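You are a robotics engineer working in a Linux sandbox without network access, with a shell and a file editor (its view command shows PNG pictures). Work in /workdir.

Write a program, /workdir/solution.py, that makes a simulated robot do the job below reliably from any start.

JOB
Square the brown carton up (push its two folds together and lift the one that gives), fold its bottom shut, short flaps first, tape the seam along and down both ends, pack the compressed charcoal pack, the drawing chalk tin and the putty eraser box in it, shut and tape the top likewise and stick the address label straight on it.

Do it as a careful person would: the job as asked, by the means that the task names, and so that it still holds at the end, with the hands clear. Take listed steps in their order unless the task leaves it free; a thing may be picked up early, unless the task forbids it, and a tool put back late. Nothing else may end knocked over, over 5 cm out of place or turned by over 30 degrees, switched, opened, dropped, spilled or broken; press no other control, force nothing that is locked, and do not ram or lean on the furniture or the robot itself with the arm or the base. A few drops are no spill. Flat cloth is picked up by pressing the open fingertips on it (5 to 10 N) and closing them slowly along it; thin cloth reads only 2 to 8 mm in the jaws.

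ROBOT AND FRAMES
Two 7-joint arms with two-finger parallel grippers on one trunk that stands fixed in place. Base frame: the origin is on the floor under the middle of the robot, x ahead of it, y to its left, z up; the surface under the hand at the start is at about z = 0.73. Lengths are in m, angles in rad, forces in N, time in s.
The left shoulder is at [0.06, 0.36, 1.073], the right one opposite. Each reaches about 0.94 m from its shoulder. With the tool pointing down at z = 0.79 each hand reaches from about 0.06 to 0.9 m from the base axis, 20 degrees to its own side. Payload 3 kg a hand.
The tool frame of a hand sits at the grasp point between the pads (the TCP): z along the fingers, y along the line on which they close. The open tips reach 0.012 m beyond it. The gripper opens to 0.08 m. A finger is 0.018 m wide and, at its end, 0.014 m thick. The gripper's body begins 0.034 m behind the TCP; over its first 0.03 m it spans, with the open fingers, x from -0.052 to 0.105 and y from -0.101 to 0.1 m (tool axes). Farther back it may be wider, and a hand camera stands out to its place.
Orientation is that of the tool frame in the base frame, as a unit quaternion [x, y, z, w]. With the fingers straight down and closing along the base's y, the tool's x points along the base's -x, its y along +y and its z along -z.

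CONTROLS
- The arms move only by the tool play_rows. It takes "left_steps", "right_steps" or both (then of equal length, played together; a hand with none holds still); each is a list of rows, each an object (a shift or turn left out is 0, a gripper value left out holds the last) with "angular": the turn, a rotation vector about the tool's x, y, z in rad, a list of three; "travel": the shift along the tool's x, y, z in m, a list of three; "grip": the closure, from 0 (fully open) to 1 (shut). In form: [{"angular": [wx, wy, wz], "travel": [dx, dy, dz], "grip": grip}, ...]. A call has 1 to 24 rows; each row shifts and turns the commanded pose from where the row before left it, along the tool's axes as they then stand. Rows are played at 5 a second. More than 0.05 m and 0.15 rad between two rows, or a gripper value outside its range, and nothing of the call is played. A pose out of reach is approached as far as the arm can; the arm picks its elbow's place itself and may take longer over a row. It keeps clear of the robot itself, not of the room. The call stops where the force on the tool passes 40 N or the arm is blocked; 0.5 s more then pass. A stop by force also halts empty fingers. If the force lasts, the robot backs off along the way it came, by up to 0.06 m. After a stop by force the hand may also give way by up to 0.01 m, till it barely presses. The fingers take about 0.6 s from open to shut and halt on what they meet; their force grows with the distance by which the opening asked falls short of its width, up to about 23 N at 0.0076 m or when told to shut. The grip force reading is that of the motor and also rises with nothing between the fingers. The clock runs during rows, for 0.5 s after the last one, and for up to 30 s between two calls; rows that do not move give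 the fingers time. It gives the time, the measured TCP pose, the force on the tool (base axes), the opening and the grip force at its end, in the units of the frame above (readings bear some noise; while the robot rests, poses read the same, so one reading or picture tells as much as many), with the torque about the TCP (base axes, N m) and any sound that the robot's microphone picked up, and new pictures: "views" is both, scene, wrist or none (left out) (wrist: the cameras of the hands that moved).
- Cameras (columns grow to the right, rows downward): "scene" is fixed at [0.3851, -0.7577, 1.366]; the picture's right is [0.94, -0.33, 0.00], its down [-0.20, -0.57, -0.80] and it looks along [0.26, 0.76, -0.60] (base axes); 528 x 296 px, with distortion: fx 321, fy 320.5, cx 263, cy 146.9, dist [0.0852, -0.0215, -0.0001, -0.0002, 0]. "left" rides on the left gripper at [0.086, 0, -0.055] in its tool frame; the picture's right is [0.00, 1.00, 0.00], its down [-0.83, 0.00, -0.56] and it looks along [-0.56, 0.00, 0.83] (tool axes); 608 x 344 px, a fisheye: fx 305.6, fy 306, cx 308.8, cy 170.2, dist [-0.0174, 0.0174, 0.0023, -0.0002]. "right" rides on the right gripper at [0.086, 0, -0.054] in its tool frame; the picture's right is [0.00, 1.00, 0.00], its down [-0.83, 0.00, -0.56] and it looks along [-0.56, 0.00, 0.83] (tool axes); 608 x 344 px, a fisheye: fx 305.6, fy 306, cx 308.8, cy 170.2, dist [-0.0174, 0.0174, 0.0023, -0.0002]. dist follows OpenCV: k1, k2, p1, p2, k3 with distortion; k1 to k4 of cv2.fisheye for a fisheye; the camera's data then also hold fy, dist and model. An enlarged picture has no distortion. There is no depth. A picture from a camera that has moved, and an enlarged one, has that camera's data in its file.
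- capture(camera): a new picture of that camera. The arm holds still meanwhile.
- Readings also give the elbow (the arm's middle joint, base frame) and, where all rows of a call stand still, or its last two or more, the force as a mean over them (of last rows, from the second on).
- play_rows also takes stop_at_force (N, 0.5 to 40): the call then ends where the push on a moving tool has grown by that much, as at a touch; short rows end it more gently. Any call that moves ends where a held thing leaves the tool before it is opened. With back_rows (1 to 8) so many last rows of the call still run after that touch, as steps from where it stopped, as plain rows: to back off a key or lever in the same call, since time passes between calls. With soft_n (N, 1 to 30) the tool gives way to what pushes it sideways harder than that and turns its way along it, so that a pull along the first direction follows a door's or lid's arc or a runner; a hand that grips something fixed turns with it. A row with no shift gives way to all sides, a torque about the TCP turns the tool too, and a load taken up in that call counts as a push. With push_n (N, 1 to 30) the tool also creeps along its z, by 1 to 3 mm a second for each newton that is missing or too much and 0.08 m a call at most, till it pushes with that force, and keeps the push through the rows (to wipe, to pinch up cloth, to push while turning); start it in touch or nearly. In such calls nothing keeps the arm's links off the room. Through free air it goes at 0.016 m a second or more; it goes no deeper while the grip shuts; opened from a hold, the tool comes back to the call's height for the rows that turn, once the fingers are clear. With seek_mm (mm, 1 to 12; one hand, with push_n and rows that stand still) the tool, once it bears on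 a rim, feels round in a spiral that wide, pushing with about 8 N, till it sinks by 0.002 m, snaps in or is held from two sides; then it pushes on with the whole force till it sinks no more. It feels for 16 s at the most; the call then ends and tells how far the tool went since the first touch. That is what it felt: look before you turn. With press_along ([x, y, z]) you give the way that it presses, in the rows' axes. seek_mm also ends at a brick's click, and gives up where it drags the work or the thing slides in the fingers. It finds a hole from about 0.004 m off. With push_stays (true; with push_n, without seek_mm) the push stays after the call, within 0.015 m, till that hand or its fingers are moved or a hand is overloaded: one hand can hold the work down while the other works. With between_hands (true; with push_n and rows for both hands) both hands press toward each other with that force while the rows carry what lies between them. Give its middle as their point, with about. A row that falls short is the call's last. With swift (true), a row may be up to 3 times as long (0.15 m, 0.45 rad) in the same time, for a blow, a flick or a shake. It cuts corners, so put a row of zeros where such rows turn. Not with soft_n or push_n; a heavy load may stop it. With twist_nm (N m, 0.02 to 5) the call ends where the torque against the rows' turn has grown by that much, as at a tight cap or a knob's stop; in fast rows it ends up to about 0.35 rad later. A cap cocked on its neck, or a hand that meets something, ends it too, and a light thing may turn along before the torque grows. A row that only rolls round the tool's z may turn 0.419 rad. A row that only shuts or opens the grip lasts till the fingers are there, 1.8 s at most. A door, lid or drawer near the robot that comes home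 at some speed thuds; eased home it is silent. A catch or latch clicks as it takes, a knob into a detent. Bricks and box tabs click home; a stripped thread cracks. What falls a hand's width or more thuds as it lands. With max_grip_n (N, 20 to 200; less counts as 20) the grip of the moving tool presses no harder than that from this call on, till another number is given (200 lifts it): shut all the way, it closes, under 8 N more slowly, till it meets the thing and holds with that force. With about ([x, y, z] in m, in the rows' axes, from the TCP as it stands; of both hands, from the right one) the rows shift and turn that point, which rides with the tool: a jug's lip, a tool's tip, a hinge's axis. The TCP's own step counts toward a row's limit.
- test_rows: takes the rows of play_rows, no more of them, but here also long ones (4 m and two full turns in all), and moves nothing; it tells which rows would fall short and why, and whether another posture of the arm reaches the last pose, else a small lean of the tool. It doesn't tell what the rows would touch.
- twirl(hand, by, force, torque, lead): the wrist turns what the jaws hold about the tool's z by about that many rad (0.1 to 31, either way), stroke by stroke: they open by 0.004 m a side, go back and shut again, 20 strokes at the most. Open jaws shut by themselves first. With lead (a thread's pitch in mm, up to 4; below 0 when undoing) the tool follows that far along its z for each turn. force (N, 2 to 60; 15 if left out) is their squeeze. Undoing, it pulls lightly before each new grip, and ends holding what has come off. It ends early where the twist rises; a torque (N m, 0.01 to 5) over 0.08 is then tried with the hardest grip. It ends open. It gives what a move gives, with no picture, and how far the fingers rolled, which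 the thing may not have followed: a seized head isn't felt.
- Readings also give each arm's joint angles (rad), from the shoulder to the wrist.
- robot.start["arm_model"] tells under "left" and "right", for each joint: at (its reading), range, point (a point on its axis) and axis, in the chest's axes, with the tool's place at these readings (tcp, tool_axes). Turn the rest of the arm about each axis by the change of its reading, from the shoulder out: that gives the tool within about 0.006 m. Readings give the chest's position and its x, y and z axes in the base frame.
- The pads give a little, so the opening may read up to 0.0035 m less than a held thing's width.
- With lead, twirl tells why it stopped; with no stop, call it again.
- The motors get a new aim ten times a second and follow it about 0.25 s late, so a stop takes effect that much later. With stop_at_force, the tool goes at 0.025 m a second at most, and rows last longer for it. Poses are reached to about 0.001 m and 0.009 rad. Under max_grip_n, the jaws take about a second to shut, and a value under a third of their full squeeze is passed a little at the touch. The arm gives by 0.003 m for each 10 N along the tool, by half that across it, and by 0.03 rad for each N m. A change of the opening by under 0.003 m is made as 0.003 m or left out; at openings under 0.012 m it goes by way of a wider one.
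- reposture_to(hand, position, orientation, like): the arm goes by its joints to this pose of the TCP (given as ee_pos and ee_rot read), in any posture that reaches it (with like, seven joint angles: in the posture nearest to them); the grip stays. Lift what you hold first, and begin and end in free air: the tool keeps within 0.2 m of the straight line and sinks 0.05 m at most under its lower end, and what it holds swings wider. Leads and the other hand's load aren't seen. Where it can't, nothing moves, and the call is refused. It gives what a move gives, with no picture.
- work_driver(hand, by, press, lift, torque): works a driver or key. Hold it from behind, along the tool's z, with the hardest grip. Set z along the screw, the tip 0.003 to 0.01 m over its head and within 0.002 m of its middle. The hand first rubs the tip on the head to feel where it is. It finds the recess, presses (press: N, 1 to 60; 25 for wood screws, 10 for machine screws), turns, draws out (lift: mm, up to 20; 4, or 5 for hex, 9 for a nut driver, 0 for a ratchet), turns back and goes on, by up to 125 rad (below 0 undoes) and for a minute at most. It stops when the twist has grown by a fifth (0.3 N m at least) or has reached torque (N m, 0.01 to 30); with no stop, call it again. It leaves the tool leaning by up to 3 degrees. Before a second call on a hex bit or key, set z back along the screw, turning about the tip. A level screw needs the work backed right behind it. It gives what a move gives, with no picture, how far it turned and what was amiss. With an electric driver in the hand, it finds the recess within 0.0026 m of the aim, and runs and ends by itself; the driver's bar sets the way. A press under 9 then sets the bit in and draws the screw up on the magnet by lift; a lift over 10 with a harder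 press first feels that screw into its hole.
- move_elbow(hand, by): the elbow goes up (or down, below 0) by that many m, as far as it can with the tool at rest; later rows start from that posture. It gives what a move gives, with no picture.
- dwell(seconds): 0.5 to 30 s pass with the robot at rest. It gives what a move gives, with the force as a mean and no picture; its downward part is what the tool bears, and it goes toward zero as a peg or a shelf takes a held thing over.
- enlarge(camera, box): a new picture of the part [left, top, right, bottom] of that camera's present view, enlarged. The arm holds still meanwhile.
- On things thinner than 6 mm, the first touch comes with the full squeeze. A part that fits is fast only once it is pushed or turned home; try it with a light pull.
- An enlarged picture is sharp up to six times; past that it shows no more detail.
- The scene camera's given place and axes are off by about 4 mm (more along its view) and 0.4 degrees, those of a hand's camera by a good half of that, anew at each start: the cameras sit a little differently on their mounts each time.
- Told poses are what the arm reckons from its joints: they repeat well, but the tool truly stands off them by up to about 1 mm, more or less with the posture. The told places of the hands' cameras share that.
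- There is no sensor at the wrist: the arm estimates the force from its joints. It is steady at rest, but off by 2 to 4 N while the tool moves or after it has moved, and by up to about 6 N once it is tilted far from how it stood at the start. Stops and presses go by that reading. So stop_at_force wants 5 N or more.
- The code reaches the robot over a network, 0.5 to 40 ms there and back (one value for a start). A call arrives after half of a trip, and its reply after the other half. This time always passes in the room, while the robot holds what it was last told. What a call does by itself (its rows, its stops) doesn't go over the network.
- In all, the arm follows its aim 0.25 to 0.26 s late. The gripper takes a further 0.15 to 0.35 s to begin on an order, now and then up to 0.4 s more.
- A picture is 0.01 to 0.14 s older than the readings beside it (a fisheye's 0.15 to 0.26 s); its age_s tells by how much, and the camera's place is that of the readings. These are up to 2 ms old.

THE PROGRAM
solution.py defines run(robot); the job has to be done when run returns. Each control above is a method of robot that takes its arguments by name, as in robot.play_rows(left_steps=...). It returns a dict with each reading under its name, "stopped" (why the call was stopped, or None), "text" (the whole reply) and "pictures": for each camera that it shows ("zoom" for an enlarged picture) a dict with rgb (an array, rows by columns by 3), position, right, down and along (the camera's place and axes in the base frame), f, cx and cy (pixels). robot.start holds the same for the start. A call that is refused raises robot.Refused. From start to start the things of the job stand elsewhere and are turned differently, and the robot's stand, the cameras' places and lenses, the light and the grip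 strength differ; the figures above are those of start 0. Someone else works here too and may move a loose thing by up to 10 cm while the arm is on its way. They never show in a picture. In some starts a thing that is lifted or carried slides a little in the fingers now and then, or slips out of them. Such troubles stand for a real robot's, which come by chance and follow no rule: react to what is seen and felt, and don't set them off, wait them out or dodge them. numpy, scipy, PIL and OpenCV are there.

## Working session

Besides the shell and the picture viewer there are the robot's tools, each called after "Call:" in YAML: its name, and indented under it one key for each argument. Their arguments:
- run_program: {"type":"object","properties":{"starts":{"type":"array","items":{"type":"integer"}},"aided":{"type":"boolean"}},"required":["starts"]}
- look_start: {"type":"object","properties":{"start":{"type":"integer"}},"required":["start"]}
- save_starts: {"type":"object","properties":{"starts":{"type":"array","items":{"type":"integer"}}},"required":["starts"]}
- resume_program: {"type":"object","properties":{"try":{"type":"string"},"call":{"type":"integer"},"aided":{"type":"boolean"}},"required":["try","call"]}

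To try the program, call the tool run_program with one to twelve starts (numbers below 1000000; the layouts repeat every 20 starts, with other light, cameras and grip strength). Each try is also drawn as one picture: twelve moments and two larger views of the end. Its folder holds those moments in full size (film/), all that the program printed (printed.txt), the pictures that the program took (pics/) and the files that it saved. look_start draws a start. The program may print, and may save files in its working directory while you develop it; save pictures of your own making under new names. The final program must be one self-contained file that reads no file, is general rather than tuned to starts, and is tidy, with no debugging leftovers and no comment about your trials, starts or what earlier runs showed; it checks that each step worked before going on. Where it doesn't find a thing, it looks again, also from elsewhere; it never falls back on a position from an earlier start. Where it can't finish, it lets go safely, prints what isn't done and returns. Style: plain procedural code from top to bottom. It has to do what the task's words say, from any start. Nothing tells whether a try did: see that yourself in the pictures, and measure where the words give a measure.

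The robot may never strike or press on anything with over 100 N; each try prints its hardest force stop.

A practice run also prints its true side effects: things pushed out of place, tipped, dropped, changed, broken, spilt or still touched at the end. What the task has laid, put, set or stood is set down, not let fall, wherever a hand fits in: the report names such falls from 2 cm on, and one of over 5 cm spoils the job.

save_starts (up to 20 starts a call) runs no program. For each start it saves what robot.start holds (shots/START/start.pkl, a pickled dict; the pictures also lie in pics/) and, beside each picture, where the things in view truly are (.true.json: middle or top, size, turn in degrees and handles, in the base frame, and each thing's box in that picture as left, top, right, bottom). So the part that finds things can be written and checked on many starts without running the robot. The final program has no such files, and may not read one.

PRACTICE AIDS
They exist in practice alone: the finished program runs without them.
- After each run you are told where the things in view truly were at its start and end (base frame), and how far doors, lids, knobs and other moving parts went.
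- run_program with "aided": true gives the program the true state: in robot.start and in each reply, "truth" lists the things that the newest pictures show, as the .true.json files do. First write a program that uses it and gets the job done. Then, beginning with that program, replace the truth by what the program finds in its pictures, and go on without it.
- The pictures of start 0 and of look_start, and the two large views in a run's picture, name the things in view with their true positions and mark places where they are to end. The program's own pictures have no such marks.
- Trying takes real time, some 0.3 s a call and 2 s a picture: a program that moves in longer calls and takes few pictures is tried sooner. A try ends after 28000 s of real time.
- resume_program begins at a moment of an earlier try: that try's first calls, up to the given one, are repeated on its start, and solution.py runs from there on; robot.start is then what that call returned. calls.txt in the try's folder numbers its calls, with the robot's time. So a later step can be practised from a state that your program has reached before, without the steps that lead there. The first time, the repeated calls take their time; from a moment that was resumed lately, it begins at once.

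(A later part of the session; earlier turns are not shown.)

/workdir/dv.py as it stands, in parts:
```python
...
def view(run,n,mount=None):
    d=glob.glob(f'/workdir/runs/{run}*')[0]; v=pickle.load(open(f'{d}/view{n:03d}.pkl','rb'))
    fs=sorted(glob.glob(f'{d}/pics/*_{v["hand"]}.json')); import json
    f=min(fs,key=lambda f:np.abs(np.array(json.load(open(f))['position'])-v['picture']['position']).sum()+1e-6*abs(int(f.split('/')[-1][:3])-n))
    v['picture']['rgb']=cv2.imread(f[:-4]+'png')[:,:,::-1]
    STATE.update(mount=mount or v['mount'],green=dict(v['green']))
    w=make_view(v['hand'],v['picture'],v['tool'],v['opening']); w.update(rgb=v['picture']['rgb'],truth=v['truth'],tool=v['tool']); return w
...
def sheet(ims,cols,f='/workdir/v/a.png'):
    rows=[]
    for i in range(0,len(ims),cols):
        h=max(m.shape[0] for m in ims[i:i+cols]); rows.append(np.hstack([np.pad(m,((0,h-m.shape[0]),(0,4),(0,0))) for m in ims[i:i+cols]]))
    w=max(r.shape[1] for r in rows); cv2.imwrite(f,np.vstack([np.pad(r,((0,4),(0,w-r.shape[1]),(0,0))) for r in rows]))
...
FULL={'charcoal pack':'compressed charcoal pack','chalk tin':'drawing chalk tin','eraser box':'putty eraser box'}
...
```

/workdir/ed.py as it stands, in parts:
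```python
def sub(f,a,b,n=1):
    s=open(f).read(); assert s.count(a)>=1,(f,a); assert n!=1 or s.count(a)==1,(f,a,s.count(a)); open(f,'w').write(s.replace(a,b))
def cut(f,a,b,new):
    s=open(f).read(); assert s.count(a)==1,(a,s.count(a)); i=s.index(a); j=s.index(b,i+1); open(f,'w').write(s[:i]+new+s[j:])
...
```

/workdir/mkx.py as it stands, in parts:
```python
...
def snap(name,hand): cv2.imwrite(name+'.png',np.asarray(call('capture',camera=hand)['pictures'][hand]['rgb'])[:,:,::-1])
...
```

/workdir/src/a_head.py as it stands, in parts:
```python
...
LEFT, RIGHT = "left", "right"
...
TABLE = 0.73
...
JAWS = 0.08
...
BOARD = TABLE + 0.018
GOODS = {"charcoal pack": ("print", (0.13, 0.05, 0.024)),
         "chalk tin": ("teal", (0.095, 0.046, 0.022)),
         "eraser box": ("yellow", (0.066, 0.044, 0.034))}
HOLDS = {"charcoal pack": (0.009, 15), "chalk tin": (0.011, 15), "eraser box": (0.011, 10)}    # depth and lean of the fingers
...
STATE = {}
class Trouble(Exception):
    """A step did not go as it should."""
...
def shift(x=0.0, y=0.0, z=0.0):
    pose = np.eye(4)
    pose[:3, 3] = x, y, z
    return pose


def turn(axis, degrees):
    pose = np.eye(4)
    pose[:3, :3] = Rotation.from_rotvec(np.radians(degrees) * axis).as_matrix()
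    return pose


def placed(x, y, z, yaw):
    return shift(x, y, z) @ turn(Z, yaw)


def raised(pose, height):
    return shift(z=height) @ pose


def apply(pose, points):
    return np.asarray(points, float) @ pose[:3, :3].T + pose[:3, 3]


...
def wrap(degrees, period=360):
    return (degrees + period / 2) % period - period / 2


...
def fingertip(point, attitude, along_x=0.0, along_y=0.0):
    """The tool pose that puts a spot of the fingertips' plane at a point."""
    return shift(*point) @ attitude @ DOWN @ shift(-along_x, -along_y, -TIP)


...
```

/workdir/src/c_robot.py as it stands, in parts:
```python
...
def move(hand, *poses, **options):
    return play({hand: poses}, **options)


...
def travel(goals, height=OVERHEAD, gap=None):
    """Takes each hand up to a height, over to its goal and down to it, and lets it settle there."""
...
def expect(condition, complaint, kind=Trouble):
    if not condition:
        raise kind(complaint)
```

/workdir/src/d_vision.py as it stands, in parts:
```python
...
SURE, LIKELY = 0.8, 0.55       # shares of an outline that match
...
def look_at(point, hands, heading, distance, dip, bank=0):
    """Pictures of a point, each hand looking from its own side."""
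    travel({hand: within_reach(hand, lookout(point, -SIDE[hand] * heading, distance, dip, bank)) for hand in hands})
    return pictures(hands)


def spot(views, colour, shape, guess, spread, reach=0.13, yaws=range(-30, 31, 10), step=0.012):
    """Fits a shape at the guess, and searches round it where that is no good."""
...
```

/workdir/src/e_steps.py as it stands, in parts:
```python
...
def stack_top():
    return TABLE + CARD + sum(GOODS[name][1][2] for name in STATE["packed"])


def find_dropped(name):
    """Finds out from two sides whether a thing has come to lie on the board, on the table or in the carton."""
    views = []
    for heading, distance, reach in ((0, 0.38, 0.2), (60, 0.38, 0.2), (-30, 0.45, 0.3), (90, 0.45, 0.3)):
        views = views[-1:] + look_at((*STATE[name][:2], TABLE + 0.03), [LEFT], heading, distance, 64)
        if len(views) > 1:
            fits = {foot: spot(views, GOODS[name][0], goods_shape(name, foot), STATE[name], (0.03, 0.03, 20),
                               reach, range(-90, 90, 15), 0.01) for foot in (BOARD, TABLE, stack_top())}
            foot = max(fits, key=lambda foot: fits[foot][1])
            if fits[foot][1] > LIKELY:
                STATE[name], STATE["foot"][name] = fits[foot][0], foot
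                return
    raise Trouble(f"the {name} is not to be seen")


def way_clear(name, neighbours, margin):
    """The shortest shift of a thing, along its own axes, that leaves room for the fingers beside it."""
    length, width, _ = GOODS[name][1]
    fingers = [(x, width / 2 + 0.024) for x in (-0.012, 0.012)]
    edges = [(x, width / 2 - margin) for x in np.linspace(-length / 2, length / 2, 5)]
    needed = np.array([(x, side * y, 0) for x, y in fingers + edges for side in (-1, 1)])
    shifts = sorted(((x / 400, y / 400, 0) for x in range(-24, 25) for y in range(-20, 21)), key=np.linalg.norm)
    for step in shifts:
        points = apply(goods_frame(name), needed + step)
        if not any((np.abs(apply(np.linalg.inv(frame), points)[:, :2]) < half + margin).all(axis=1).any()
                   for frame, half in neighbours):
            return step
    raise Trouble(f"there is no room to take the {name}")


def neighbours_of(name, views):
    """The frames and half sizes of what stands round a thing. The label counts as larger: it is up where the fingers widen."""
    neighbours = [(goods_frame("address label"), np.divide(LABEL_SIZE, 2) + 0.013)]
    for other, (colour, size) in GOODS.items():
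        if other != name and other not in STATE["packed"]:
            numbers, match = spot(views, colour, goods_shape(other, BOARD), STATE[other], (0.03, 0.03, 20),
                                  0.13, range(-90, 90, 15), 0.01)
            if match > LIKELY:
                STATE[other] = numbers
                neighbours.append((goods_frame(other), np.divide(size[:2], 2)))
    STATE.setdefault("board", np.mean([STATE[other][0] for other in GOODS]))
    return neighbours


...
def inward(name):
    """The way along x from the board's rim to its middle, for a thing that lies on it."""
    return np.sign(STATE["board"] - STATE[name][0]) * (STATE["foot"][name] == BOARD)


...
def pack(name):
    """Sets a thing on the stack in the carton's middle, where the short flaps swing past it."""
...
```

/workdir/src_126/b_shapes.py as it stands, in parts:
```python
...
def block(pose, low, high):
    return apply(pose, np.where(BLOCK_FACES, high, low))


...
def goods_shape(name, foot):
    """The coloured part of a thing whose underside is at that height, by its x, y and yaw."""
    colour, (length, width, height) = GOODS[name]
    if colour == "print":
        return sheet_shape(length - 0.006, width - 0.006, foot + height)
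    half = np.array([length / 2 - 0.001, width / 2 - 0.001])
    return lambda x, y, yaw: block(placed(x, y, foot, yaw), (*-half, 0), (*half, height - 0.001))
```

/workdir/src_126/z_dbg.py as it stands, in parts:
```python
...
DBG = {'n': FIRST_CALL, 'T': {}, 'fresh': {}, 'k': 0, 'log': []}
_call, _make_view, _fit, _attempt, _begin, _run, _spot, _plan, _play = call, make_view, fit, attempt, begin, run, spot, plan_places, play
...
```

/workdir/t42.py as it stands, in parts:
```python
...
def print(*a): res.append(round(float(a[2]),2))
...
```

```bash
cd /workdir && cat src/z_dbg.py dv.py mkx.py lg; ls runs | grep -E '^(128|129|130)'
```

```text
# ================================================================ development only
import pickle, base64, time, traceback
np.set_printoptions(suppress=True, linewidth=170, precision=3)
import builtins
ARM_MODEL={'left': {'at': [0.12863, 0.07767, 0.09966, 2.02284, -0.00942, 1.04161, 0.23335], 'range': [[-2.86234, 2.86234], [-1.72788, 1.72788], [-2.86234, 2.86234], [0.10472, 3.03687], [-2.86234, 2.86234], [-0.57596, 3.12414], [-3.64774, 2.07694]], 'point': [[0.06, 0.36, 0.0], [0.06, 0.36, 0.0], [0.0843, 0.3569, 0.315], [0.1644, 0.3382, 0.3087], [0.5277, 0.2529, 0.186], [0.5277, 0.2529, 0.186], [0.6133, 0.2327, 0.079]], 'axis': [[0.0, 0.0, -1.0], [0.1283, 0.9917, 0.0], [-0.0769, 0.01, -0.997], [0.226, 0.9741, -0.0077], [-0.8399, 0.1989, 0.5049], [0.2307, 0.973, 0.0004], [-0.0001, -0.0004, 1.0]], 'slides': [False, False, False, False, False, False, False], 'tcp': [0.6133, 0.2327, -0.021], 'tool_axes': [[-1.0, -0.0006, -0.0001], [-0.0006, 1.0, 0.0004], [0.0001, 0.0004, -1.0]]}, 'right': {'at': [0.08063, 0.05061, 0.06475, 2.00311, -0.00401, 1.08786, 0.14643], 'range': [[-2.86234, 2.86234], [-1.72788, 1.72788], [-2.86234, 2.86234], [0.10472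, 3.03687], [-2.86234, 2.86234], [-0.57596, 3.12414], [-3.64774, 2.07694]], 'point': [[0.06, -0.36, 0.0], [0.06, -0.36, 0.0], [0.0759, -0.3587, 0.3156], [0.1574, -0.3468, 0.3114], [0.5318, -0.2916, 0.2063], [0.5318, -0.2916, 0.2063], [0.6189, -0.2787, 0.0993]], 'axis': [[0.0, 0.0, 1.0], [-0.0805, 0.9968, 0.0], [0.0504, 0.0041, 0.9987], [-0.1449, 0.9894, 0.0033], [0.8762, 0.1298, -0.4642], [-0.1467, 0.9892, -0.0002], [0.0003, -0.0002, -1.0]], 'slides': [False, False, False, False, False, False, False], 'tcp': [0.6189, -0.2787, -0.0007], 'tool_axes': [[-1.0, -0.0008, -0.0003], [-0.0008, 1.0, -0.0002], [0.0003, -0.0002, -1.0]]}}
_dbgf = open('dbg.txt', 'w')
def print(*a):
    t = ' '.join(str(x) for x in a); _dbgf.write(t + '\n'); _dbgf.flush()
    if t.startswith(('Trouble', 'Not done', 'The carton is', 'Traceback', 'end #', '!')): builtins.print(('[%s #%d] ' % (DBG.get('step'), DBG['n']) + t)[:900 if t.startswith('Traceback') else 170])
DBG = {'n': FIRST_CALL, 'T': {}, 'fresh': {}, 'k': 0, 'log': []}
_call, _make_view, _fit, _attempt, _begin, _run, _spot, _plan, _play = call, make_view, fit, attempt, begin, run, spot, plan_places, play
SHORT = {'brown': 'brown carton', 'red': 'red tape gun', 'gun': 'red tape gun', 'print': 'compressed charcoal pack', 'teal': 'drawing chalk tin', 'yellow': 'putty eraser box', 'white': 'address label'}
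def note(r):
    tr = r.get('truth')
    if tr:
        tr = tr['things'] if isinstance(tr, dict) else tr
        DBG['fresh'] = {t['name']: t for t in tr}; DBG['T'].update(DBG['fresh'])
def call(control, **a):
    r = _call(control, **a); DBG['n'] += 1; note(r)
    extra = [l for l in r['text'].split('\n') if l and not l.startswith(('stops so far', 'hardest press', 'time', 'left_', 'right_', 'chest', 'left joints', 'right joints', 'truth'))]
    import sys
    f = sys._getframe(1); names = []
    while f and len(names) < 3:
        if f.f_code.co_name not in ('play', 'move', 'both', '<listcomp>', '<lambda>', 'attempt', 'trouble_in', 'run', '<genexpr>'): f.f_code.co_name == "call" or names.append("%s:%d" % (f.f_code.co_name, f.f_lineno))
        f = f.f_back
    DBG['log'].append('%d t%.0f %s %s | %s | %s | %s' % (DBG['n'], r.get('time', 0), control[:4], '<'.join(names[:2]), ' '.join('%s%s F%s o%.4f E%s' % (h[0].upper(), reading(h, 'ee_pos'), reading(h, 'contact_force'), reading(h, 'opening'), np.round(reading(h, 'elbow'), 2)) for h in HANDS if control == 'dwell' or h + '_steps' in a or a.get('hand') == h), angles(), ' '.join(extra)[:200]))
    if extra and 'stop_at_force' not in a and control != 'capture': print('   #%d' % DBG['n'], names[0], ' '.join(extra)[:160])
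    return r
def angles():
    T = DBG['fresh']; c = T.get('brown carton')
    s = ' '.join(''.join(w[0] for w in k.split()[2:]) + '=%.0f' % t['now'] for k, t in sorted(T.items()) if 'now' in t and abs(t['now']) > 1.5 and 'back wall' not in k and 'right wall' not in k)
    return s + (' c%s y%.0f t%.0f' % (c['centre'], c['yaw'], c['tilt']) if c else '')
def make_view(hand, picture, tool, opening):
    v = _make_view(hand, picture, tool, opening); DBG['k'] += 1; v['id'] = DBG['n']
    p = {k: x for k, x in picture.items() if k != 'rgb'}
    pickle.dump(dict(hand=hand, picture=p, tool=tool, opening=opening, truth=DBG['fresh'], mount=STATE['mount'], green=dict(STATE['green'])), open('view%03d.pkl' % DBG['n'], 'wb'))
    return v
def true_pose(colour, shape):
    T = DBG['fresh']; t = T.get(SHORT[colour])
    if not t: return None
    x, y, a = *t['centre'][:2], t['yaw']
    if colour in ('red', 'gun'): return x + 0.0355 * cos(a) - 0.0085 * sin(a), y + 0.0355 * sin(a) + 0.0085 * cos(a), a
    if colour == 'white': return x, y, a + 90
    if shape is flat_shape: return x + 0.08 * cos(a), y + 0.08 * sin(a), a
    if shape in (standing_shape, upright_shape):
        b = T.get('brown carton back wall')
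        return b and ((x + b['centre'][0]) / 2, (y + b['centre'][1]) / 2, a)
    return x, y, a
def fit(views, colour, shape, guess, spread, mounts=False):
    t0 = time.process_time(); n, q = _fit(views, colour, shape, guess, spread, mounts); t = true_pose(colour, shape)
    print('  fit %s %s %s q%.2f (%.3f %.3f %.1f)%s%s' % (views[0].get('id'), colour, getattr(shape, '__name__', '')[:4].strip('<lam') if colour != 'brown' else shape.__name__[:4], q, *n[:3], ' ' + str(np.round(n[3:]).astype(int)) if len(n) > 3 and not mounts else '',
          ' err %.1f %.1f %.1f' % ((n[0] - t[0]) * 1000, (n[1] - t[1]) * 1000, wrap(n[2] - t[2], 180)) if t else ''), angles().split(' c[')[0] if len(n) > 3 and t and not mounts else '')
    if mounts: print('  mounts', (n[3:].reshape(2, 6) * [1000, 1000, 1000, 1, 1, 1]).round(1).tolist())
    return n, q
def plan_places(*a):
    _plan(*a); print('  places', {k: tuple(round(float(x), 3) for x in v[:2]) for k, v in STATE['place'].items()})
def begin(robot):
    robot.start.setdefault('arm_model', ARM_MODEL)
    _begin(robot); note(robot.start)
    if RESUME: STATE.update(pickle.loads(base64.b64decode(RESUME)))
    if RESUME and RESYNC: STATE['aim'] = {h: tool(h) for h in HANDS}
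class Stop(Exception): pass
def attempt(step, *a, **k):
    index = DBG['step'] = DBG.get('step', -1) + 1
    if index is not None:
        if index < FIRST: return True
        if index > LAST: raise Stop()
        pickle.dump({k: v for k, v in STATE.items() if k not in ('robot', 'readings', 'views', 'heard')}, open('state_%02d_%d.pkl' % (index, DBG['n']), 'wb'))
        print('== %d %s  #%d t%.0f' % (index, JOB[index][0], DBG['n'], STATE['readings']['time']))
    return _attempt(step, *a, **k)
def run(robot):
    try: _run(robot)
    except Stop: pickle.dump({k: v for k, v in STATE.items() if k not in ('robot', 'readings', 'views', 'heard')}, open('state_%02d_%d.pkl' % (LAST + 1, DBG['n']), 'wb'))
    except Exception: print(traceback.format_exc())
    print('end #%d t%.0f cpu %.0f' % (DBG['n'], STATE['readings']['time'], time.process_time()))
    open('log.txt', 'w').write('\n'.join(DBG['log']) + '\n')

# ---- fault injection: INJECT = {'gun': [row numbers of successive carries], 'goods': [...]} or 'random'
INJECT = globals().get('INJECT')
_call2, _seize, _pow, _cut, _pinch_gun = call, seize, press_on_wall, cut_tape, pinch_gun
def seize(hand, name, *a):
    ok = _seize(hand, name, *a); DBG['air'] = None
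    import sys
    if ok and INJECT and name != 'carton' and sys._getframe(1).f_code.co_name in ('take_gun', 'take_goods') and sys._getframe(2).f_code.co_name in ('run_gun', 'pack'):
        kind = 'gun' if name == 'tape gun' else 'goods'
        if 'plan' not in DBG:
            rng = np.random.default_rng(int(abs(STATE['robot'].start['left_ee_pos'][0]) * 1e4 + np.asarray(STATE['robot'].start.get('pictures', {}).get('left', {}).get('rgb', [0])).sum() % 9973))
            DBG['plan'] = {k: list(v(rng) if callable(v) else v) for k, v in INJECT.items()}
            print('! plan', DBG['plan'])
        if DBG['plan'].get(kind): DBG['air'] = DBG['plan'][kind].pop(0) or None
    return ok
def press_on_wall(*a):
    DBG['air'] = None
    return _pow(*a)
def call(control, **a):
    hand = next((h for h in HANDS if STATE['held'][h]), None)
    rows = a.get(f'{hand}_steps')
    if not (DBG.get('air') and rows) or 'grip' in rows[0] or 'stop_at_force' in a: return _call2(control, **a)
    if DBG['air'] > len(rows):
        DBG['air'] -= len(rows); return _call2(control, **a)
    i = DBG['air'] - 1; DBG['air'] = None
    a = {k: [dict(r) for r in v[:i + 4]] for k, v in a.items()}
    a[f'{hand}_steps'][i]['grip'] = max(0, 1 - (STATE['width'][hand] + 0.014) / JAWS)
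    r = dict(_call2(control, **a)); _call2('dwell', seconds=0.5)
    print('! dropped', STATE['held'][hand], np.round(tool(hand)[:3, 3], 2))
    r['stopped'] = 'stopped in row 1: the held thing left the tool'; r['text'] += r['stopped']
    return r
import glob,pickle,sys,time
for f in ('a_head','b_shapes','c_robot','d_vision'): exec(open(f'/workdir/src/{f}.py').read())
np.set_printoptions(precision=4,suppress=True,linewidth=170)
def view(run,n,mount=None):
    d=glob.glob(f'/workdir/runs/{run}*')[0]; v=pickle.load(open(f'{d}/view{n:03d}.pkl','rb'))
    fs=sorted(glob.glob(f'{d}/pics/*_{v["hand"]}.json')); import json
    f=min(fs,key=lambda f:np.abs(np.array(json.load(open(f))['position'])-v['picture']['position']).sum()+1e-6*abs(int(f.split('/')[-1][:3])-n))
    v['picture']['rgb']=cv2.imread(f[:-4]+'png')[:,:,::-1]
    STATE.update(mount=mount or v['mount'],green=dict(v['green']))
    w=make_view(v['hand'],v['picture'],v['tool'],v['opening']); w.update(rgb=v['picture']['rgb'],truth=v['truth'],tool=v['tool']); return w
def overlay(v,faces,z=1,crop=False,colour=None):
    im=np.ascontiguousarray(v['rgb'][:,:,::-1]) if colour is None else np.dstack([(np.nan_to_num(colour_map(v,colour),nan=0.4)*255).astype(np.uint8)]*3)
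    im=cv2.resize(im,None,fx=z,fy=z,interpolation=cv2.INTER_CUBIC)
    e,s,o=outline(faces,v); P=(project(v,on_edges(faces,e,s))+0.5)*z-0.5
    for u in P: cv2.circle(im,tuple(int(round(a)) for a in u),1,(255,255,0),-1)
    if crop: a=np.maximum(P.min(0)-25,0).astype(int); b=(P.max(0)+25).astype(int); im=im[a[1]:b[1],a[0]:b[0]]
    return im
def sheet(ims,cols,f='/workdir/v/a.png'):
    rows=[]
    for i in range(0,len(ims),cols):
        h=max(m.shape[0] for m in ims[i:i+cols]); rows.append(np.hstack([np.pad(m,((0,h-m.shape[0]),(0,4),(0,0))) for m in ims[i:i+cols]]))
    w=max(r.shape[1] for r in rows); cv2.imwrite(f,np.vstack([np.pad(r,((0,4),(0,w-r.shape[1]),(0,0))) for r in rows]))
def load(s):
    import json,cam
    T={}
    for f in sorted(glob.glob(f'/workdir/shots/{s}/pics/*.true.json')):
        t=json.load(open(f)); t=t['things'] if isinstance(t,dict) else t
        T.update({a['name']:a for a in t})
    st=cam.load(f'/workdir/shots/{s}/start.pkl'); STATE.update(mount={h:np.eye(4) for h in HANDS},green={}); V={}
    for h in HANDS:
        P=shift(*st[h+'_ee_pos']); P[:3,:3]=Rotation.from_quat(st[h+'_ee_rot']).as_matrix()
        V[h]=make_view(h,st['pictures'][h],P,st[h+'_opening']); V[h]['rgb']=st['pictures'][h]['rgb']
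    return T,V
FULL={'charcoal pack':'compressed charcoal pack','chalk tin':'drawing chalk tin','eraser box':'putty eraser box'}
def rect(v,P):
    u=project(v,P).astype(np.float32); return cv2.remap(np.ascontiguousarray(v['rgb'][:,:,::-1]),u[...,0],u[...,1],cv2.INTER_CUBIC)
def wall(v,box,end):
    ys,zs=np.meshgrid(np.arange(0.06,-0.06,-0.0005),np.arange(0.005,-0.1,-0.0005))
    im=rect(v,apply(box,np.stack([0*ys+end*(HALF_LENGTH+CARD),ys,LID+zs],-1))); im=np.clip(im*(150/im.mean()),0,255).astype(np.uint8)
    for k in range(0,10): cv2.line(im,(0,10+20*k),(8,10+20*k),(255,255,255),1)
    return im
#!/usr/bin/env python3
# mkx.py <try> <state step> <call> <experiment file>: experiment() runs with that step's STATE, aim = measured
import sys,glob,base64,os
src=''.join(open(f'/workdir/src/{f}.py').read() for f in ('a_head','b_shapes','c_robot','d_vision','e_steps'))
t,first,call,x=sys.argv[1:]
f=glob.glob(f'/workdir/runs/{t}*/state_{int(first):02d}_*.pkl')[0]
res=base64.b64encode(open(f,'rb').read()).decode()
src+=f'\n\nFIRST,LAST,FIRST_CALL,RESYNC,RESUME=0,99,{call},{int(f[:-4].split("_")[-1])!=int(call)},{res!r}\nINJECT={os.environ.get("INJECT")}\n'+open('/workdir/src/z_dbg.py').read()+'''
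print=builtins.print
def zoom(name,c,half=0.25):
    p=DBG.get('scene') or call('capture',camera='scene')['pictures']['scene']; DBG['scene']=p
    d=np.array(c)-p['position']; z=d@p['along']; u=p['cx']+p['f']*(d@p['right'])/z; v=p['cy']+p['f']*(d@p['down'])/z; r=p['f']*half/z
    cv2.imwrite(name+'.png',np.asarray(call('enlarge',camera='scene',box=[int(b) for b in (max(0,u-r),max(0,v-r),min(527,u+r),min(295,v+r))])['pictures']['zoom']['rgb'])[:,:,::-1])
def snap(name,hand): cv2.imwrite(name+'.png',np.asarray(call('capture',camera=hand)['pictures'][hand]['rgb'])[:,:,::-1])
'''+open(x).read()+'\ndef _run(robot):\n    begin(robot); experiment()\n'
open('/workdir/solution.py','w').write(src); compile(src,'solution.py','exec')
#!/bin/sh
# lg <try> <from> <to> [pattern]: compact log
awk -v a=$2 -v b=$3 '$1>=a && $1<=b' /workdir/runs/$1*/log.txt | grep -v ' capt ' | grep -E "${4:-.}" | sed 's/E\[[^]]*\]//g; s/<[a-z<][^|]*//; s/; the commanded pose.*//; s/, /,/g; s/  */ /g; s/ play / /; s/stops so far: [0-9]*//' | cut -c1-250
128_start260
128_start261
128_start264
128_start265
128_start268
128_start269
128_start270
128_start272
128_start273
128_start275
128_start277
128_start278
129_start262
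129_start265
129_start269
129_start273
130_start134
130_start143
130_start262
130_start265
```

```bash
cd /workdir && cat runs/130_start262/dbg.txt | sed -n '/== 11/,$p' | head -70; ./lg 130_start262 255 285 | cut -c1-200; python3 - <<'E'
from dv import *
ims=[]
for n in (277,279,281,283):
    v=view('130_start262',n); ims.append(np.ascontiguousarray(v['rgb'][:,:,::-1]))
    for k,t in v['truth'].items():
        if 'chalk' in k or 'eraser' in k or 'board' in k or 'feeder' in k or 'label' in k: print(n,k,{a:t[a] for a in t if a in('centre','size','yaw','tilt')})
sheet(ims,2)
E
```

```text
== 11 pack the chalk tin  #250 t446
  fit 254 brown upri q0.93 (0.604 -0.167 0.2) [ 92 -50 -49   1 -23] err -1.4 1.5 0.2 bbf=90 btf=-50 fbf=90 ftf=-49 lw=88 rbf=90
  fit 258 teal  q0.95 (0.695 0.112 88.2) err -1.3 0.1 0.2 
  fit 258 yellow  q1.00 (0.687 0.227 -1.9) err -2.5 -0.4 0.1 
  fit 260 teal  q0.98 (0.697 0.111 88.3) err 1.4 -0.5 0.3 
LIKE chalk tin 0.75
   #266 travel:490 heard: thud stopped in row 7 (left hand): the held thing left the tool; the commanded pose is now the measured one
Trouble: the chalk tin slipped out of the jaws
  fit 274 brown upri q0.92 (0.604 -0.167 0.2) [ 92 -50 -49   1 -23] err -1.1 1.6 0.2 bbf=90 btf=-50 fbf=90 ftf=-49 lw=88 rbf=90
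  fit 277 teal  q0.11 (0.699 0.058 102.5) err 3.4 -43.5 0.5 
  fit 277 teal  q0.48 (0.707 0.104 103.0) err 10.7 2.9 1.0 
  fit 277 teal  q0.00 (0.671 0.051 88.3) err -25.1 -50.1 -13.7 
  fit 277 teal  q0.43 (0.711 0.101 102.4) err 15.0 -0.2 0.4 
  fit 277 teal  q0.07 (0.703 0.048 102.7) err 7.2 -52.5 0.7 
  fit 277 teal  q0.53 (0.704 0.102 103.2) err 8.5 1.2 1.2 
  fit 279 teal  q0.09 (0.687 0.055 56.3) err -8.9 -45.8 -45.7 
  fit 279 teal  q0.46 (0.707 0.105 102.5) err 10.7 4.0 0.5 
  fit 279 teal  q0.00 (0.671 0.051 88.3) err -25.1 -50.1 -13.7 
  fit 279 teal  q0.42 (0.708 0.109 104.2) err 12.1 8.3 2.2 
  fit 279 teal  q0.11 (0.698 0.044 95.7) err 2.2 -57.3 -6.3 
  fit 279 teal  q0.46 (0.705 0.102 103.2) err 8.7 0.9 1.2 
  fit 281 teal  q0.06 (0.696 0.017 94.7) err -0.2 -83.8 -7.3 
  fit 281 teal  q0.47 (0.705 0.105 100.5) err 9.5 3.8 -1.5 
  fit 281 teal  q0.11 (0.698 0.031 99.5) err 1.6 -69.7 -2.5 
  fit 281 teal  q0.26 (0.706 0.109 102.8) err 10.4 8.5 0.8 
  fit 281 teal  q0.07 (0.695 0.021 94.9) err -0.8 -79.6 -7.1 
  fit 281 teal  q0.44 (0.704 0.103 101.5) err 8.5 1.9 -0.5 
Trouble: the chalk tin is not to be seen
  fit 289 brown upri q0.92 (0.604 -0.167 0.2) [ 92 -50 -49   1 -23] err -1.4 1.7 0.2 bbf=90 btf=-50 fbf=90 ftf=-49 lw=88 rbf=90
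  fit 292 teal  q0.11 (0.699 0.056 102.1) err 3.3 -44.7 0.1 
  fit 292 teal  q0.49 (0.706 0.104 102.8) err 10.4 3.5 0.8 
  fit 292 teal  q0.00 (0.671 0.051 88.3) err -25.1 -50.1 -13.7 
  fit 292 teal  q0.44 (0.711 0.101 102.5) err 14.7 0.2 0.5 
  fit 292 teal  q0.09 (0.702 0.050 102.9) err 6.4 -50.6 0.9 
  fit 292 teal  q0.50 (0.704 0.103 103.3) err 8.4 1.6 1.3 
  fit 294 teal  q0.10 (0.689 0.045 64.9) err -6.5 -55.6 -37.1 
  fit 294 teal  q0.46 (0.707 0.105 102.6) err 10.6 3.8 0.6 
  fit 294 teal  q0.00 (0.671 0.051 88.3) err -25.1 -50.1 -13.7 
  fit 294 teal  q0.40 (0.708 0.109 104.4) err 11.9 8.0 2.4 
  fit 294 teal  q0.14 (0.696 0.052 95.3) err 0.1 -48.6 -6.7 
  fit 294 teal  q0.45 (0.704 0.104 103.5) err 8.1 3.5 1.5 
  fit 296 teal  q0.08 (0.697 0.026 98.3) err 1.3 -74.8 -3.7 
  fit 296 teal  q0.45 (0.706 0.104 100.6) err 9.5 3.3 -1.4 
  fit 296 teal  q0.10 (0.697 0.033 99.0) err 1.1 -68.3 -3.0 
  fit 296 teal  q0.29 (0.706 0.109 102.9) err 10.2 8.2 0.9 
  fit 296 teal  q0.00 (0.671 0.051 88.3) err -25.1 -50.1 -13.7 
  fit 296 teal  q0.46 (0.704 0.105 101.5) err 8.2 3.9 -0.5 
Trouble: the chalk tin is not to be seen
  fit 304 brown upri q0.93 (0.604 -0.167 0.2) [ 92 -50 -49   1 -23] err -1.3 1.6 0.2 bbf=90 btf=-50 fbf=90 ftf=-49 lw=88 rbf=90
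  fit 307 teal  q0.04 (0.698 0.035 83.3) err 2.1 -66.1 -18.7 
  fit 307 teal  q0.45 (0.706 0.104 102.9) err 10.5 3.4 0.9 
  fit 307 teal  q0.00 (0.671 0.051 88.3) err -25.1 -50.1 -13.7 
  fit 307 teal  q0.45 (0.711 0.102 102.5) err 14.7 0.9 0.5 
  fit 307 teal  q0.08 (0.703 0.050 103.4) err 6.7 -50.9 1.4 
  fit 307 teal  q0.51 (0.705 0.102 103.0) err 8.6 1.2 1.0 
  fit 309 teal  q0.10 (0.688 0.045 64.7) err -8.3 -55.5 -37.3 
  fit 309 teal  q0.44 (0.707 0.105 102.6) err 10.6 4.2 0.6 
  fit 309 teal  q0.00 (0.671 0.051 88.3) err -25.1 -50.1 -13.7 
  fit 309 teal  q0.39 (0.708 0.111 104.0) err 11.9 9.6 2.0 
  fit 309 teal  q0.15 (0.697 0.053 97.6) err 0.8 -47.9 -4.4 
  fit 309 teal  q0.45 (0.704 0.106 103.5) err 7.8 5.2 1.5 
  fit 311 teal  q0.05 (0.675 0.032 67.8) err -20.7 -69.2 -34.2 
  fit 311 teal  q0.40 (0.705 0.108 100.7) err 8.8 7.3 -1.3 
  fit 311 teal  q0.10 (0.698 0.030 99.2) err 1.6 -70.7 -2.8 
  fit 311 teal  q0.27 (0.706 0.110 103.5) err 10.2 9.0 1.5 
  fit 311 teal  q0.00 (0.671 0.051 88.3) err -25.1 -50.1 -13.7 
  fit 311 teal  q0.47 (0.704 0.106 101.6) err 8.1 5.0 -0.4 
Trouble: the chalk tin is not to be seen
  fit 319 brown upri q0.92 (0.604 -0.167 0.2) [ 92 -50 -49   1 -23] err -1.4 1.6 0.2 bbf=90 btf=-50 fbf=90 ftf=-49 lw=88 rbf=90
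  fit 322 teal  q0.10 (0.700 0.054 101.6) err 3.6 -46.6 -0.4 
256 t458 travel:490| R[0.48,-0.5797,1.1019] F[-0.4,1.2,-0.4] o0.0722 | bbf=90 btf=-50 fbf=90 ftf=-49 lw=88 rbf=90 c[0.609,-0.25,0.777] y-180 t90 | 
257 t461 travel:490| L[0.6235,0.1127,1.0295] F[1.2,1.0,0.4] o0.0800 | bbf=90 btf=-50 lbf=90 lw=88 c[0.609,-0.25,0.777] y-180 t90 | 
259 t465 travel:490| L[0.6943,0.1156,0.8904] F[-0.3,1.3,0.2] o0.0621 | bbf=90 btf=-50 lbf=90 lw=88 rbf=90 c[0.609,-0.25,0.777] y-180 t90 | 
261 t466 take_goods:1485| L[0.6975,0.1149,0.7955] F[0.3,1.2,-0.4] o0.0621 | bbf=90 btf=-50 fbf=90 lbf=90 lw=88 rbf=90 c[0.609,-0.25,0.777] y-180 t90 | 
262 t468 take_goods:1486| L[0.6973,0.1153,0.7711] F[1.0,1.5,0.7] o0.0621 | bbf=90 btf=-50 fbf=90 lbf=90 lw=88 rbf=90 c[0.609,-0.25,0.777] y-180 t90 | 
264 t469 set_jaws:418| L[0.6972,0.1151,0.771] F[0.4,2.3,-0.4] o0.0461 | bbf=90 btf=-50 fbf=90 lbf=90 lw=88 rbf=90 c[0.609,-0.25,0.777] y-180 t90 | 
265 t470 take_goods:1488| L[0.6907,0.1146,0.8008] F[-0.2,0.8,-1.3] o0.0461 | bbf=90 btf=-50 fbf=90 lbf=90 lw=88 rbf=90 c[0.609,-0.25,0.777] y-180 t90 | 
266 t472 travel:490| L[0.6709,0.051,0.9507] F[0.2,1.1,0.6] o0.0000 | bbf=90 btf=-50 lbf=90 lw=88 c[0.609,-0.25,0.777] y-180 t90 | heard: thud stopped in row 7 (left hand): the held thing left the tool
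267 t473 set_jaws:418| L[0.6709,0.0509,0.9507] F[-0.1,1.4,0.2] o0.0000 | bbf=90 btf=-50 lbf=90 lw=88 c[0.609,-0.25,0.777] y-180 t90 | 
268 t474 let_go:1624| L[0.6688,0.0586,0.9895] F[-0.4,-0.1,-0.2] o0.0000 R[0.4797,-0.5799,1.1419] F[0.0,-0.6,-1.7] o0.0722 | bbf=90 btf=-50 lbf=90 lw=88 c[0.609,-0.25,0.777] y-180 t90 | 
269 t475 straighten:470| L[0.6695,0.0594,1.0599] F[-1.2,0.6,-1.1] o0.0000 | bbf=90 btf=-50 lbf=90 lw=88 c[0.609,-0.25,0.777] y-180 t90 | 
270 t478 repo straighten:473| L[0.4801,0.1603,1.0998] F[0.4,0.0,1.4] o0.0000 | btf=-50 ftf=-49 c[0.609,-0.25,0.777] y-180 t90 | 
271 t480 travel:490| L[0.4803,0.1601,1.1004] F[0.1,-0.5,1.2] o0.0000 R[0.4804,-0.5802,1.0997] F[0.7,-0.1,0.6] o0.0722 | btf=-50 ftf=-49 c[0.609,-0.25,0.777] y-180 t90 | 
272 t481 repo straighten:473| L[0.4526,-0.0167,1.0977] F[-0.1,1.0,0.2] o0.0000 | bbf=90 btf=-50 fbf=90 ftf=-49 rbf=90 c[0.609,-0.25,0.777] y-180 t90 | 
273 t484 travel:490| L[0.453,-0.0152,1.0981] F[-0.3,0.6,0.5] o0.0000 R[0.4529,-0.3181,1.0993] F[0.0,-1.0,1.0] o0.0722 | bbf=90 btf=-50 fbf=90 ftf=-49 lw=88 rbf=90 c[0.609,-0.25,0.777] y-180 t90 | 
276 t488 travel:490| L[0.5912,0.0502,1.0462] F[0.0,-0.6,0.5] o0.0000 | bbf=90 btf=-50 ftf=-49 lw=88 rbf=90 c[0.609,-0.25,0.777] y-180 t90 | 
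278 t491 travel:490| L[0.6299,0.1211,1.0454] F[0.2,-0.1,0.1] o0.0000 | bbf=90 btf=-50 ftf=-49 rbf=90 c[0.609,-0.25,0.777] y-180 t90 | 
280 t495 travel:490| L[0.5741,-0.0045,1.1099] F[0.4,-0.5,-0.4] o0.0000 | bbf=90 btf=-50 ftf=-49 lw=88 rbf=90 c[0.609,-0.25,0.777] y-180 t90 | 
282 t501 travel:490| L[0.6715,0.1616,1.109] F[-0.9,0.1,-0.2] o0.0000 | btf=-50 fbf=90 ftf=-49 rbf=90 c[0.609,-0.25,0.777] y-180 t90 | 
284 t503 let_go:1624| L[0.6712,0.1617,1.1484] F[0.1,-0.9,0.8] o0.0000 R[0.4462,-0.3251,1.1381] F[1.3,0.2,-0.4] o0.0722 | btf=-50 ftf=-49 rbf=90 c[0.609,-0.25,0.777] y-180 t90 | 
285 t506 repo straighten:473| L[0.48,0.1606,1.1006] F[0.0,0.4,0.7] o0.0000 | btf=-50 ftf=-49 rbf=90 c[0.609,-0.25,0.777] y-180 t90 | 
277 drawing chalk tin {'centre': [0.696, 0.101, 0.771], 'size': [0.095, 0.046, 0.022], 'yaw': 102.0, 'tilt': 90}
277 putty eraser box {'centre': [0.69, 0.227, 0.765], 'size': [0.066, 0.044, 0.034], 'yaw': 178.0, 'tilt': 0}
277 address label {'centre': [0.818, 0.122, 0.805], 'size': [0.076, 0.114, 0.0], 'yaw': -85.0, 'tilt': 0}
277 order board {'centre': [0.653, 0.158, 0.746], 'size': [0.22, 0.18, 0.032], 'yaw': 88.0, 'tilt': 0}
279 drawing chalk tin {'centre': [0.696, 0.101, 0.771], 'size': [0.095, 0.046, 0.022], 'yaw': 102.0, 'tilt': 90}
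279 putty eraser box {'centre': [0.69, 0.227, 0.765], 'size': [0.066, 0.044, 0.034], 'yaw': 178.0, 'tilt': 0}
279 address label {'centre': [0.818, 0.122, 0.805], 'size': [0.076, 0.114, 0.0], 'yaw': -85.0, 'tilt': 0}
279 order board {'centre': [0.653, 0.158, 0.746], 'size': [0.22, 0.18, 0.032], 'yaw': 88.0, 'tilt': 0}
279 label feeder {'centre': [0.844, 0.124, 0.767], 'size': [0.12, 0.118, 0.075], 'yaw': -85.0, 'tilt': 0}
281 drawing chalk tin {'centre': [0.696, 0.101, 0.771], 'size': [0.095, 0.046, 0.022], 'yaw': 102.0, 'tilt': 90}
281 putty eraser box {'centre': [0.69, 0.227, 0.765], 'size': [0.066, 0.044, 0.034], 'yaw': 178.0, 'tilt': 0}
281 address label {'centre': [0.818, 0.122, 0.805], 'size': [0.076, 0.114, 0.0], 'yaw': -85.0, 'tilt': 0}
281 order board {'centre': [0.653, 0.158, 0.746], 'size': [0.22, 0.18, 0.032], 'yaw': 88.0, 'tilt': 0}
283 drawing chalk tin {'centre': [0.696, 0.101, 0.771], 'size': [0.095, 0.046, 0.022], 'yaw': 102.0, 'tilt': 90}
283 putty eraser box {'centre': [0.69, 0.227, 0.765], 'size': [0.066, 0.044, 0.034], 'yaw': 178.0, 'tilt': 0}
283 address label {'centre': [0.818, 0.122, 0.805], 'size': [0.076, 0.114, 0.0], 'yaw': -85.0, 'tilt': 0}
283 order board {'centre': [0.653, 0.158, 0.746], 'size': [0.22, 0.18, 0.032], 'yaw': 88.0, 'tilt': 0}
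283 label feeder {'centre': [0.844, 0.124, 0.767], 'size': [0.12, 0.118, 0.075], 'yaw': -85.0, 'tilt': 0}
```

View /workdir/v/a.png

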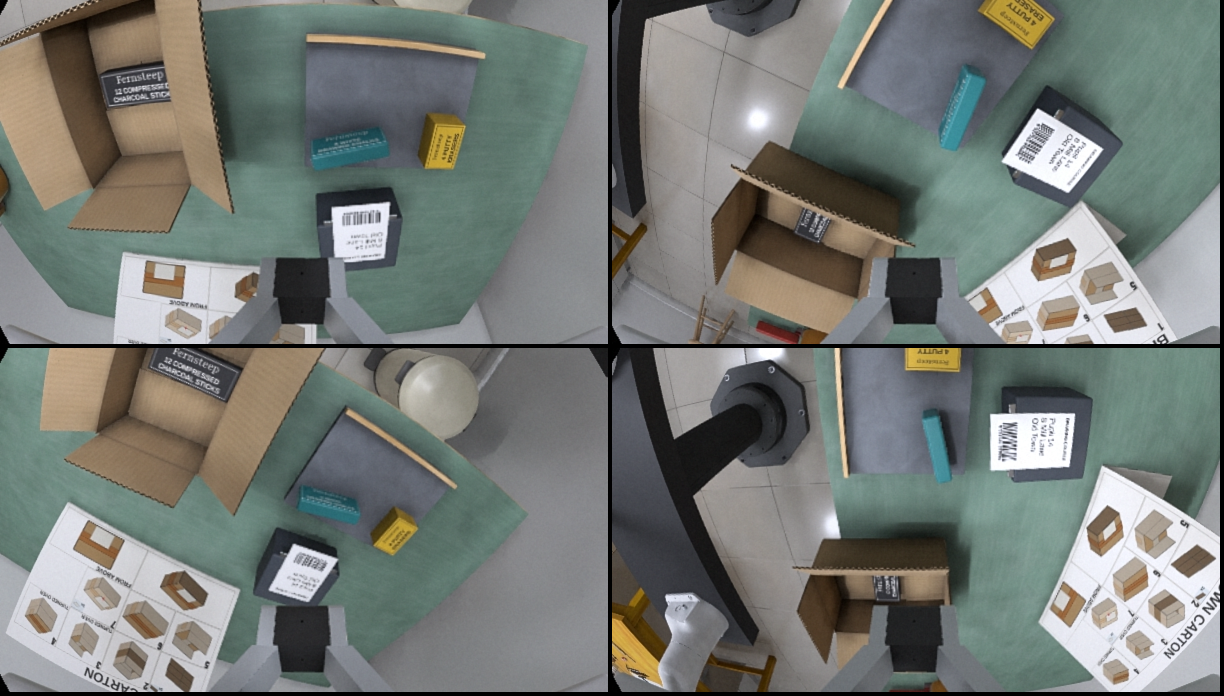

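```bash
cd /workdir && rm -rf src_130 && cp -r src src_130 && python3 - <<'E'
from ed import *
sub(B,'''    return lambda x, y, yaw: block(placed(x, y, foot, yaw), (*-half, 0), (*half, height - 0.001))
''','''    return lambda x, y, yaw: block(placed(x, y, foot, yaw), (*-half, 0), (*half, height - 0.001))


def dropped_shape(name, foot, tall):
    """The same for a thing that is that tall as it rests. Standing on a side or an end, it has its print toward -y."""
    length, _, height = GOODS[name][1]
    faces = goods_shape(name, -height / 2)(0, 0, 90 * (tall == length))
    return lambda x, y, yaw: apply(placed(x, y, foot + tall / 2, yaw) @ turn(X, 90 * (tall != height)), faces)
''')
E
cat > t43.py <<'E'
from dv import *
import sys
run=sys.argv[1]; name=sys.argv[2]; ns=[int(a) for a in sys.argv[3:]]
V=[view(run,n) for n in ns]
t=V[0]['truth'].get(FULL[name]) or V[1]['truth'][FULL[name]]; print(t['centre'],t['yaw'],t['tilt'])
colour,size=GOODS[name]
for a,b in zip(V,V[1:]):
    for foot in (BOARD,TABLE):
        for tall in size:
            t0=time.time()
            n,q=spot([a,b],colour,dropped_shape(name,foot,tall),(t['centre'][0]-0.025,t['centre'][1]-0.05,-90),(0.03,0.03,20),0.2,range(-90,90,15),0.01)
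            print(foot,tall,np.round(n,3),round(q,2),round(time.time()-t0,1))
    print()
E
python3 t43.py 130_start262 'chalk tin' 277 279 281 283; cat ed.py; grep -l "slipped out" runs/*/dbg.txt | xargs grep -H -E "(pack|tin|box) slipped out" | cut -c1-100 | sort | uniq -c | tail -50
```

```text
[0.696, 0.101, 0.771] 102.0 90
0.748 0.095 [  0.689   0.123 -77.669] 0.38 0.3
0.748 0.046 [  0.694   0.101 -76.567] 0.98 0.2
0.748 0.022 [  0.707   0.104 -77.041] 0.49 0.3
0.73 0.095 [  0.692   0.123 -83.153] 0.28 0.3
0.73 0.046 [  0.699   0.1   -77.691] 0.57 0.3
0.73 0.022 [  0.711   0.101 -77.564] 0.44 0.2

0.748 0.095 [  0.69    0.123 -76.991] 0.35 0.3
0.748 0.046 [  0.694   0.102 -76.663] 0.98 0.3
0.748 0.022 [  0.707   0.105 -77.546] 0.45 0.2
0.73 0.095 [  0.693   0.122 -76.315] 0.24 0.2
0.73 0.046 [  0.698   0.104 -78.306] 0.5 0.2
0.73 0.022 [  0.708   0.109 -75.653] 0.4 0.3

0.748 0.095 [  0.69    0.124 -76.592] 0.61 0.2
0.748 0.046 [  0.694   0.102 -77.699] 0.97 0.2
0.748 0.022 [  0.705   0.105 -79.539] 0.47 0.2
0.73 0.095 [  0.69    0.122 -75.894] 0.57 0.2
0.73 0.046 [  0.694   0.103 -77.771] 0.53 0.2
0.73 0.022 [  0.706   0.11  -77.246] 0.26 0.2

def sub(f,a,b,n=1):
    s=open(f).read(); assert s.count(a)>=1,(f,a); assert n!=1 or s.count(a)==1,(f,a,s.count(a)); open(f,'w').write(s.replace(a,b))
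def cut(f,a,b,new):
    s=open(f).read(); assert s.count(a)==1,(a,s.count(a)); i=s.index(a); j=s.index(b,i+1); open(f,'w').write(s[:i]+new+s[j:])
A,B,C,D,S=('/workdir/src/%s.py'%n for n in ('a_head','b_shapes','c_robot','d_vision','e_steps'))
      1 runs/109_start108/dbg.txt:Trouble: the chalk tin slipped out of the jaws
      1 runs/111_start119/dbg.txt:Trouble: the eraser box slipped out of the jaws
      1 runs/120_start200/dbg.txt:Trouble: the chalk tin slipped out of the jaws
      1 runs/120_start200/dbg.txt:Trouble: the charcoal pack slipped out of the jaws
      1 runs/120_start203/dbg.txt:Trouble: the chalk tin slipped out of the jaws
      1 runs/120_start203/dbg.txt:Trouble: the charcoal pack slipped out of the jaws
      1 runs/120_start203/dbg.txt:Trouble: the eraser box slipped out of the jaws
      1 runs/120_start204/dbg.txt:Trouble: the charcoal pack slipped out of the jaws
      1 runs/120_start205/dbg.txt:Trouble: the charcoal pack slipped out of the jaws
      1 runs/120_start206/dbg.txt:Trouble: the charcoal pack slipped out of the jaws
      1 runs/120_start207/dbg.txt:Trouble: the charcoal pack slipped out of the jaws
      1 runs/120_start209/dbg.txt:Trouble: the chalk tin slipped out of the jaws
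      1 runs/120_start209/dbg.txt:Trouble: the charcoal pack slipped out of the jaws
      1 runs/120_start209/dbg.txt:Trouble: the eraser box slipped out of the jaws
      1 runs/120_start210/dbg.txt:Trouble: the charcoal pack slipped out of the jaws
      1 runs/121_start140/dbg.txt:Trouble: the chalk tin slipped out of the jaws
      1 runs/121_start144/dbg.txt:Trouble: the chalk tin slipped out of the jaws
      2 runs/121_start145/dbg.txt:Trouble: the eraser box slipped out of the jaws
      1 runs/125_start134/dbg.txt:Trouble: the charcoal pack slipped out of the jaws
      1 runs/125_start143/dbg.txt:Trouble: the charcoal pack slipped out of the jaws
      1 runs/129_start265/dbg.txt:Trouble: the charcoal pack slipped out of the jaws
      1 runs/130_start262/dbg.txt:Trouble: the chalk tin slipped out of the jaws
```

```bash
cd /workdir && python3 - <<'E'
from ed import *
cut(S,'def find_dropped(name):','def way_clear(','''def topple(name, tall):
    """One finger tips over a thing that stands on the board: print up if it is known by that, or else toward the middle."""
    colour, (_, _, height) = GOODS[name]
    x, y, yaw = STATE[name]
    frame = placed(x, y, BOARD, wrap(yaw - 45, 180) + 45)
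    side = np.sign(frame[:2, 1] @ (turn(Z, yaw)[:2, 1] if colour == "print" else STATE["board"] - (x, y)))

    def push(angle, gap=0.0):
        point = apply(shift(y=side * height / 2) @ turn(X, -side * angle), (0, -side * (height + gap), tall - 0.007))
        return frame @ fingertip(point, turn(Y, HOLDS[name][1]), 0, -side * JAWS / 2)

    travel({LEFT: raised(push(0, 0.008), 0.03)}, gap=JAWS)
    expect(not move(LEFT, push(0, 0.008), touch=8), f"the hand met something beside the {name}")
    move(LEFT, *map(push, range(0, 61, 10)), raised(push(60), 0.03), speed=0.025)


def find_dropped(name):
    """Finds out from two sides whether a thing lies on the board, on the table or in the carton, or has to be laid flat."""
    colour, size = GOODS[name]
    rests = [(BOARD, tall) for tall in size] + [(TABLE, size[2]), (stack_top(), size[2])]
    views = []
    for heading, distance, reach in ((0, 0.38, 0.2), (60, 0.38, 0.2), (-30, 0.45, 0.3), (90, 0.45, 0.3)):
        views = views[-1:] + look_at((*STATE[name][:2], TABLE + 0.03), [LEFT], heading, distance, 64)
        if len(views) < 2:
            continue
        fits = [spot(views, colour, dropped_shape(name, *lie), (*STATE[name][:2], -90), (0.03, 0.03, 20),
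                     reach, range(-90, 90, 15), 0.01) for lie in rests]
        (foot, tall), (numbers, match) = max(zip(rests, fits), key=lambda found: found[1][1])
        if match > LIKELY:
            STATE[name] = numbers
            if tall == size[2]:
                STATE["foot"][name] = foot
                return
            topple(name, tall)
            views = []
    raise Trouble(f"the {name} is not seen lying flat")


''')
sub(S,'''np.mean([STATE[other][0] for other in GOODS]))''','''np.mean([STATE[other][:2] for other in GOODS], axis=0))''')
sub(S,'''np.sign(STATE["board"] - STATE[name][0])''','''np.sign(STATE["board"][0] - STATE[name][0])''')
E
cat > x.py <<'E'
def experiment():
    name='chalk tin'
    STATE['board']=np.array([STATE['board'],0.16]) if np.ndim(STATE['board'])==0 else STATE['board']
    STATE['foot'].pop(name); STATE[name]=(0.671,0.051,88.3)
    for n in ('chalk tin','eraser box'):
        DBG['step']=11
        print(n,_attempt(lambda: pack(n)))
    snap('end',LEFT)
E
python3 mkx.py 130_start262 11 271 x.py
```

```text
(no output)
```

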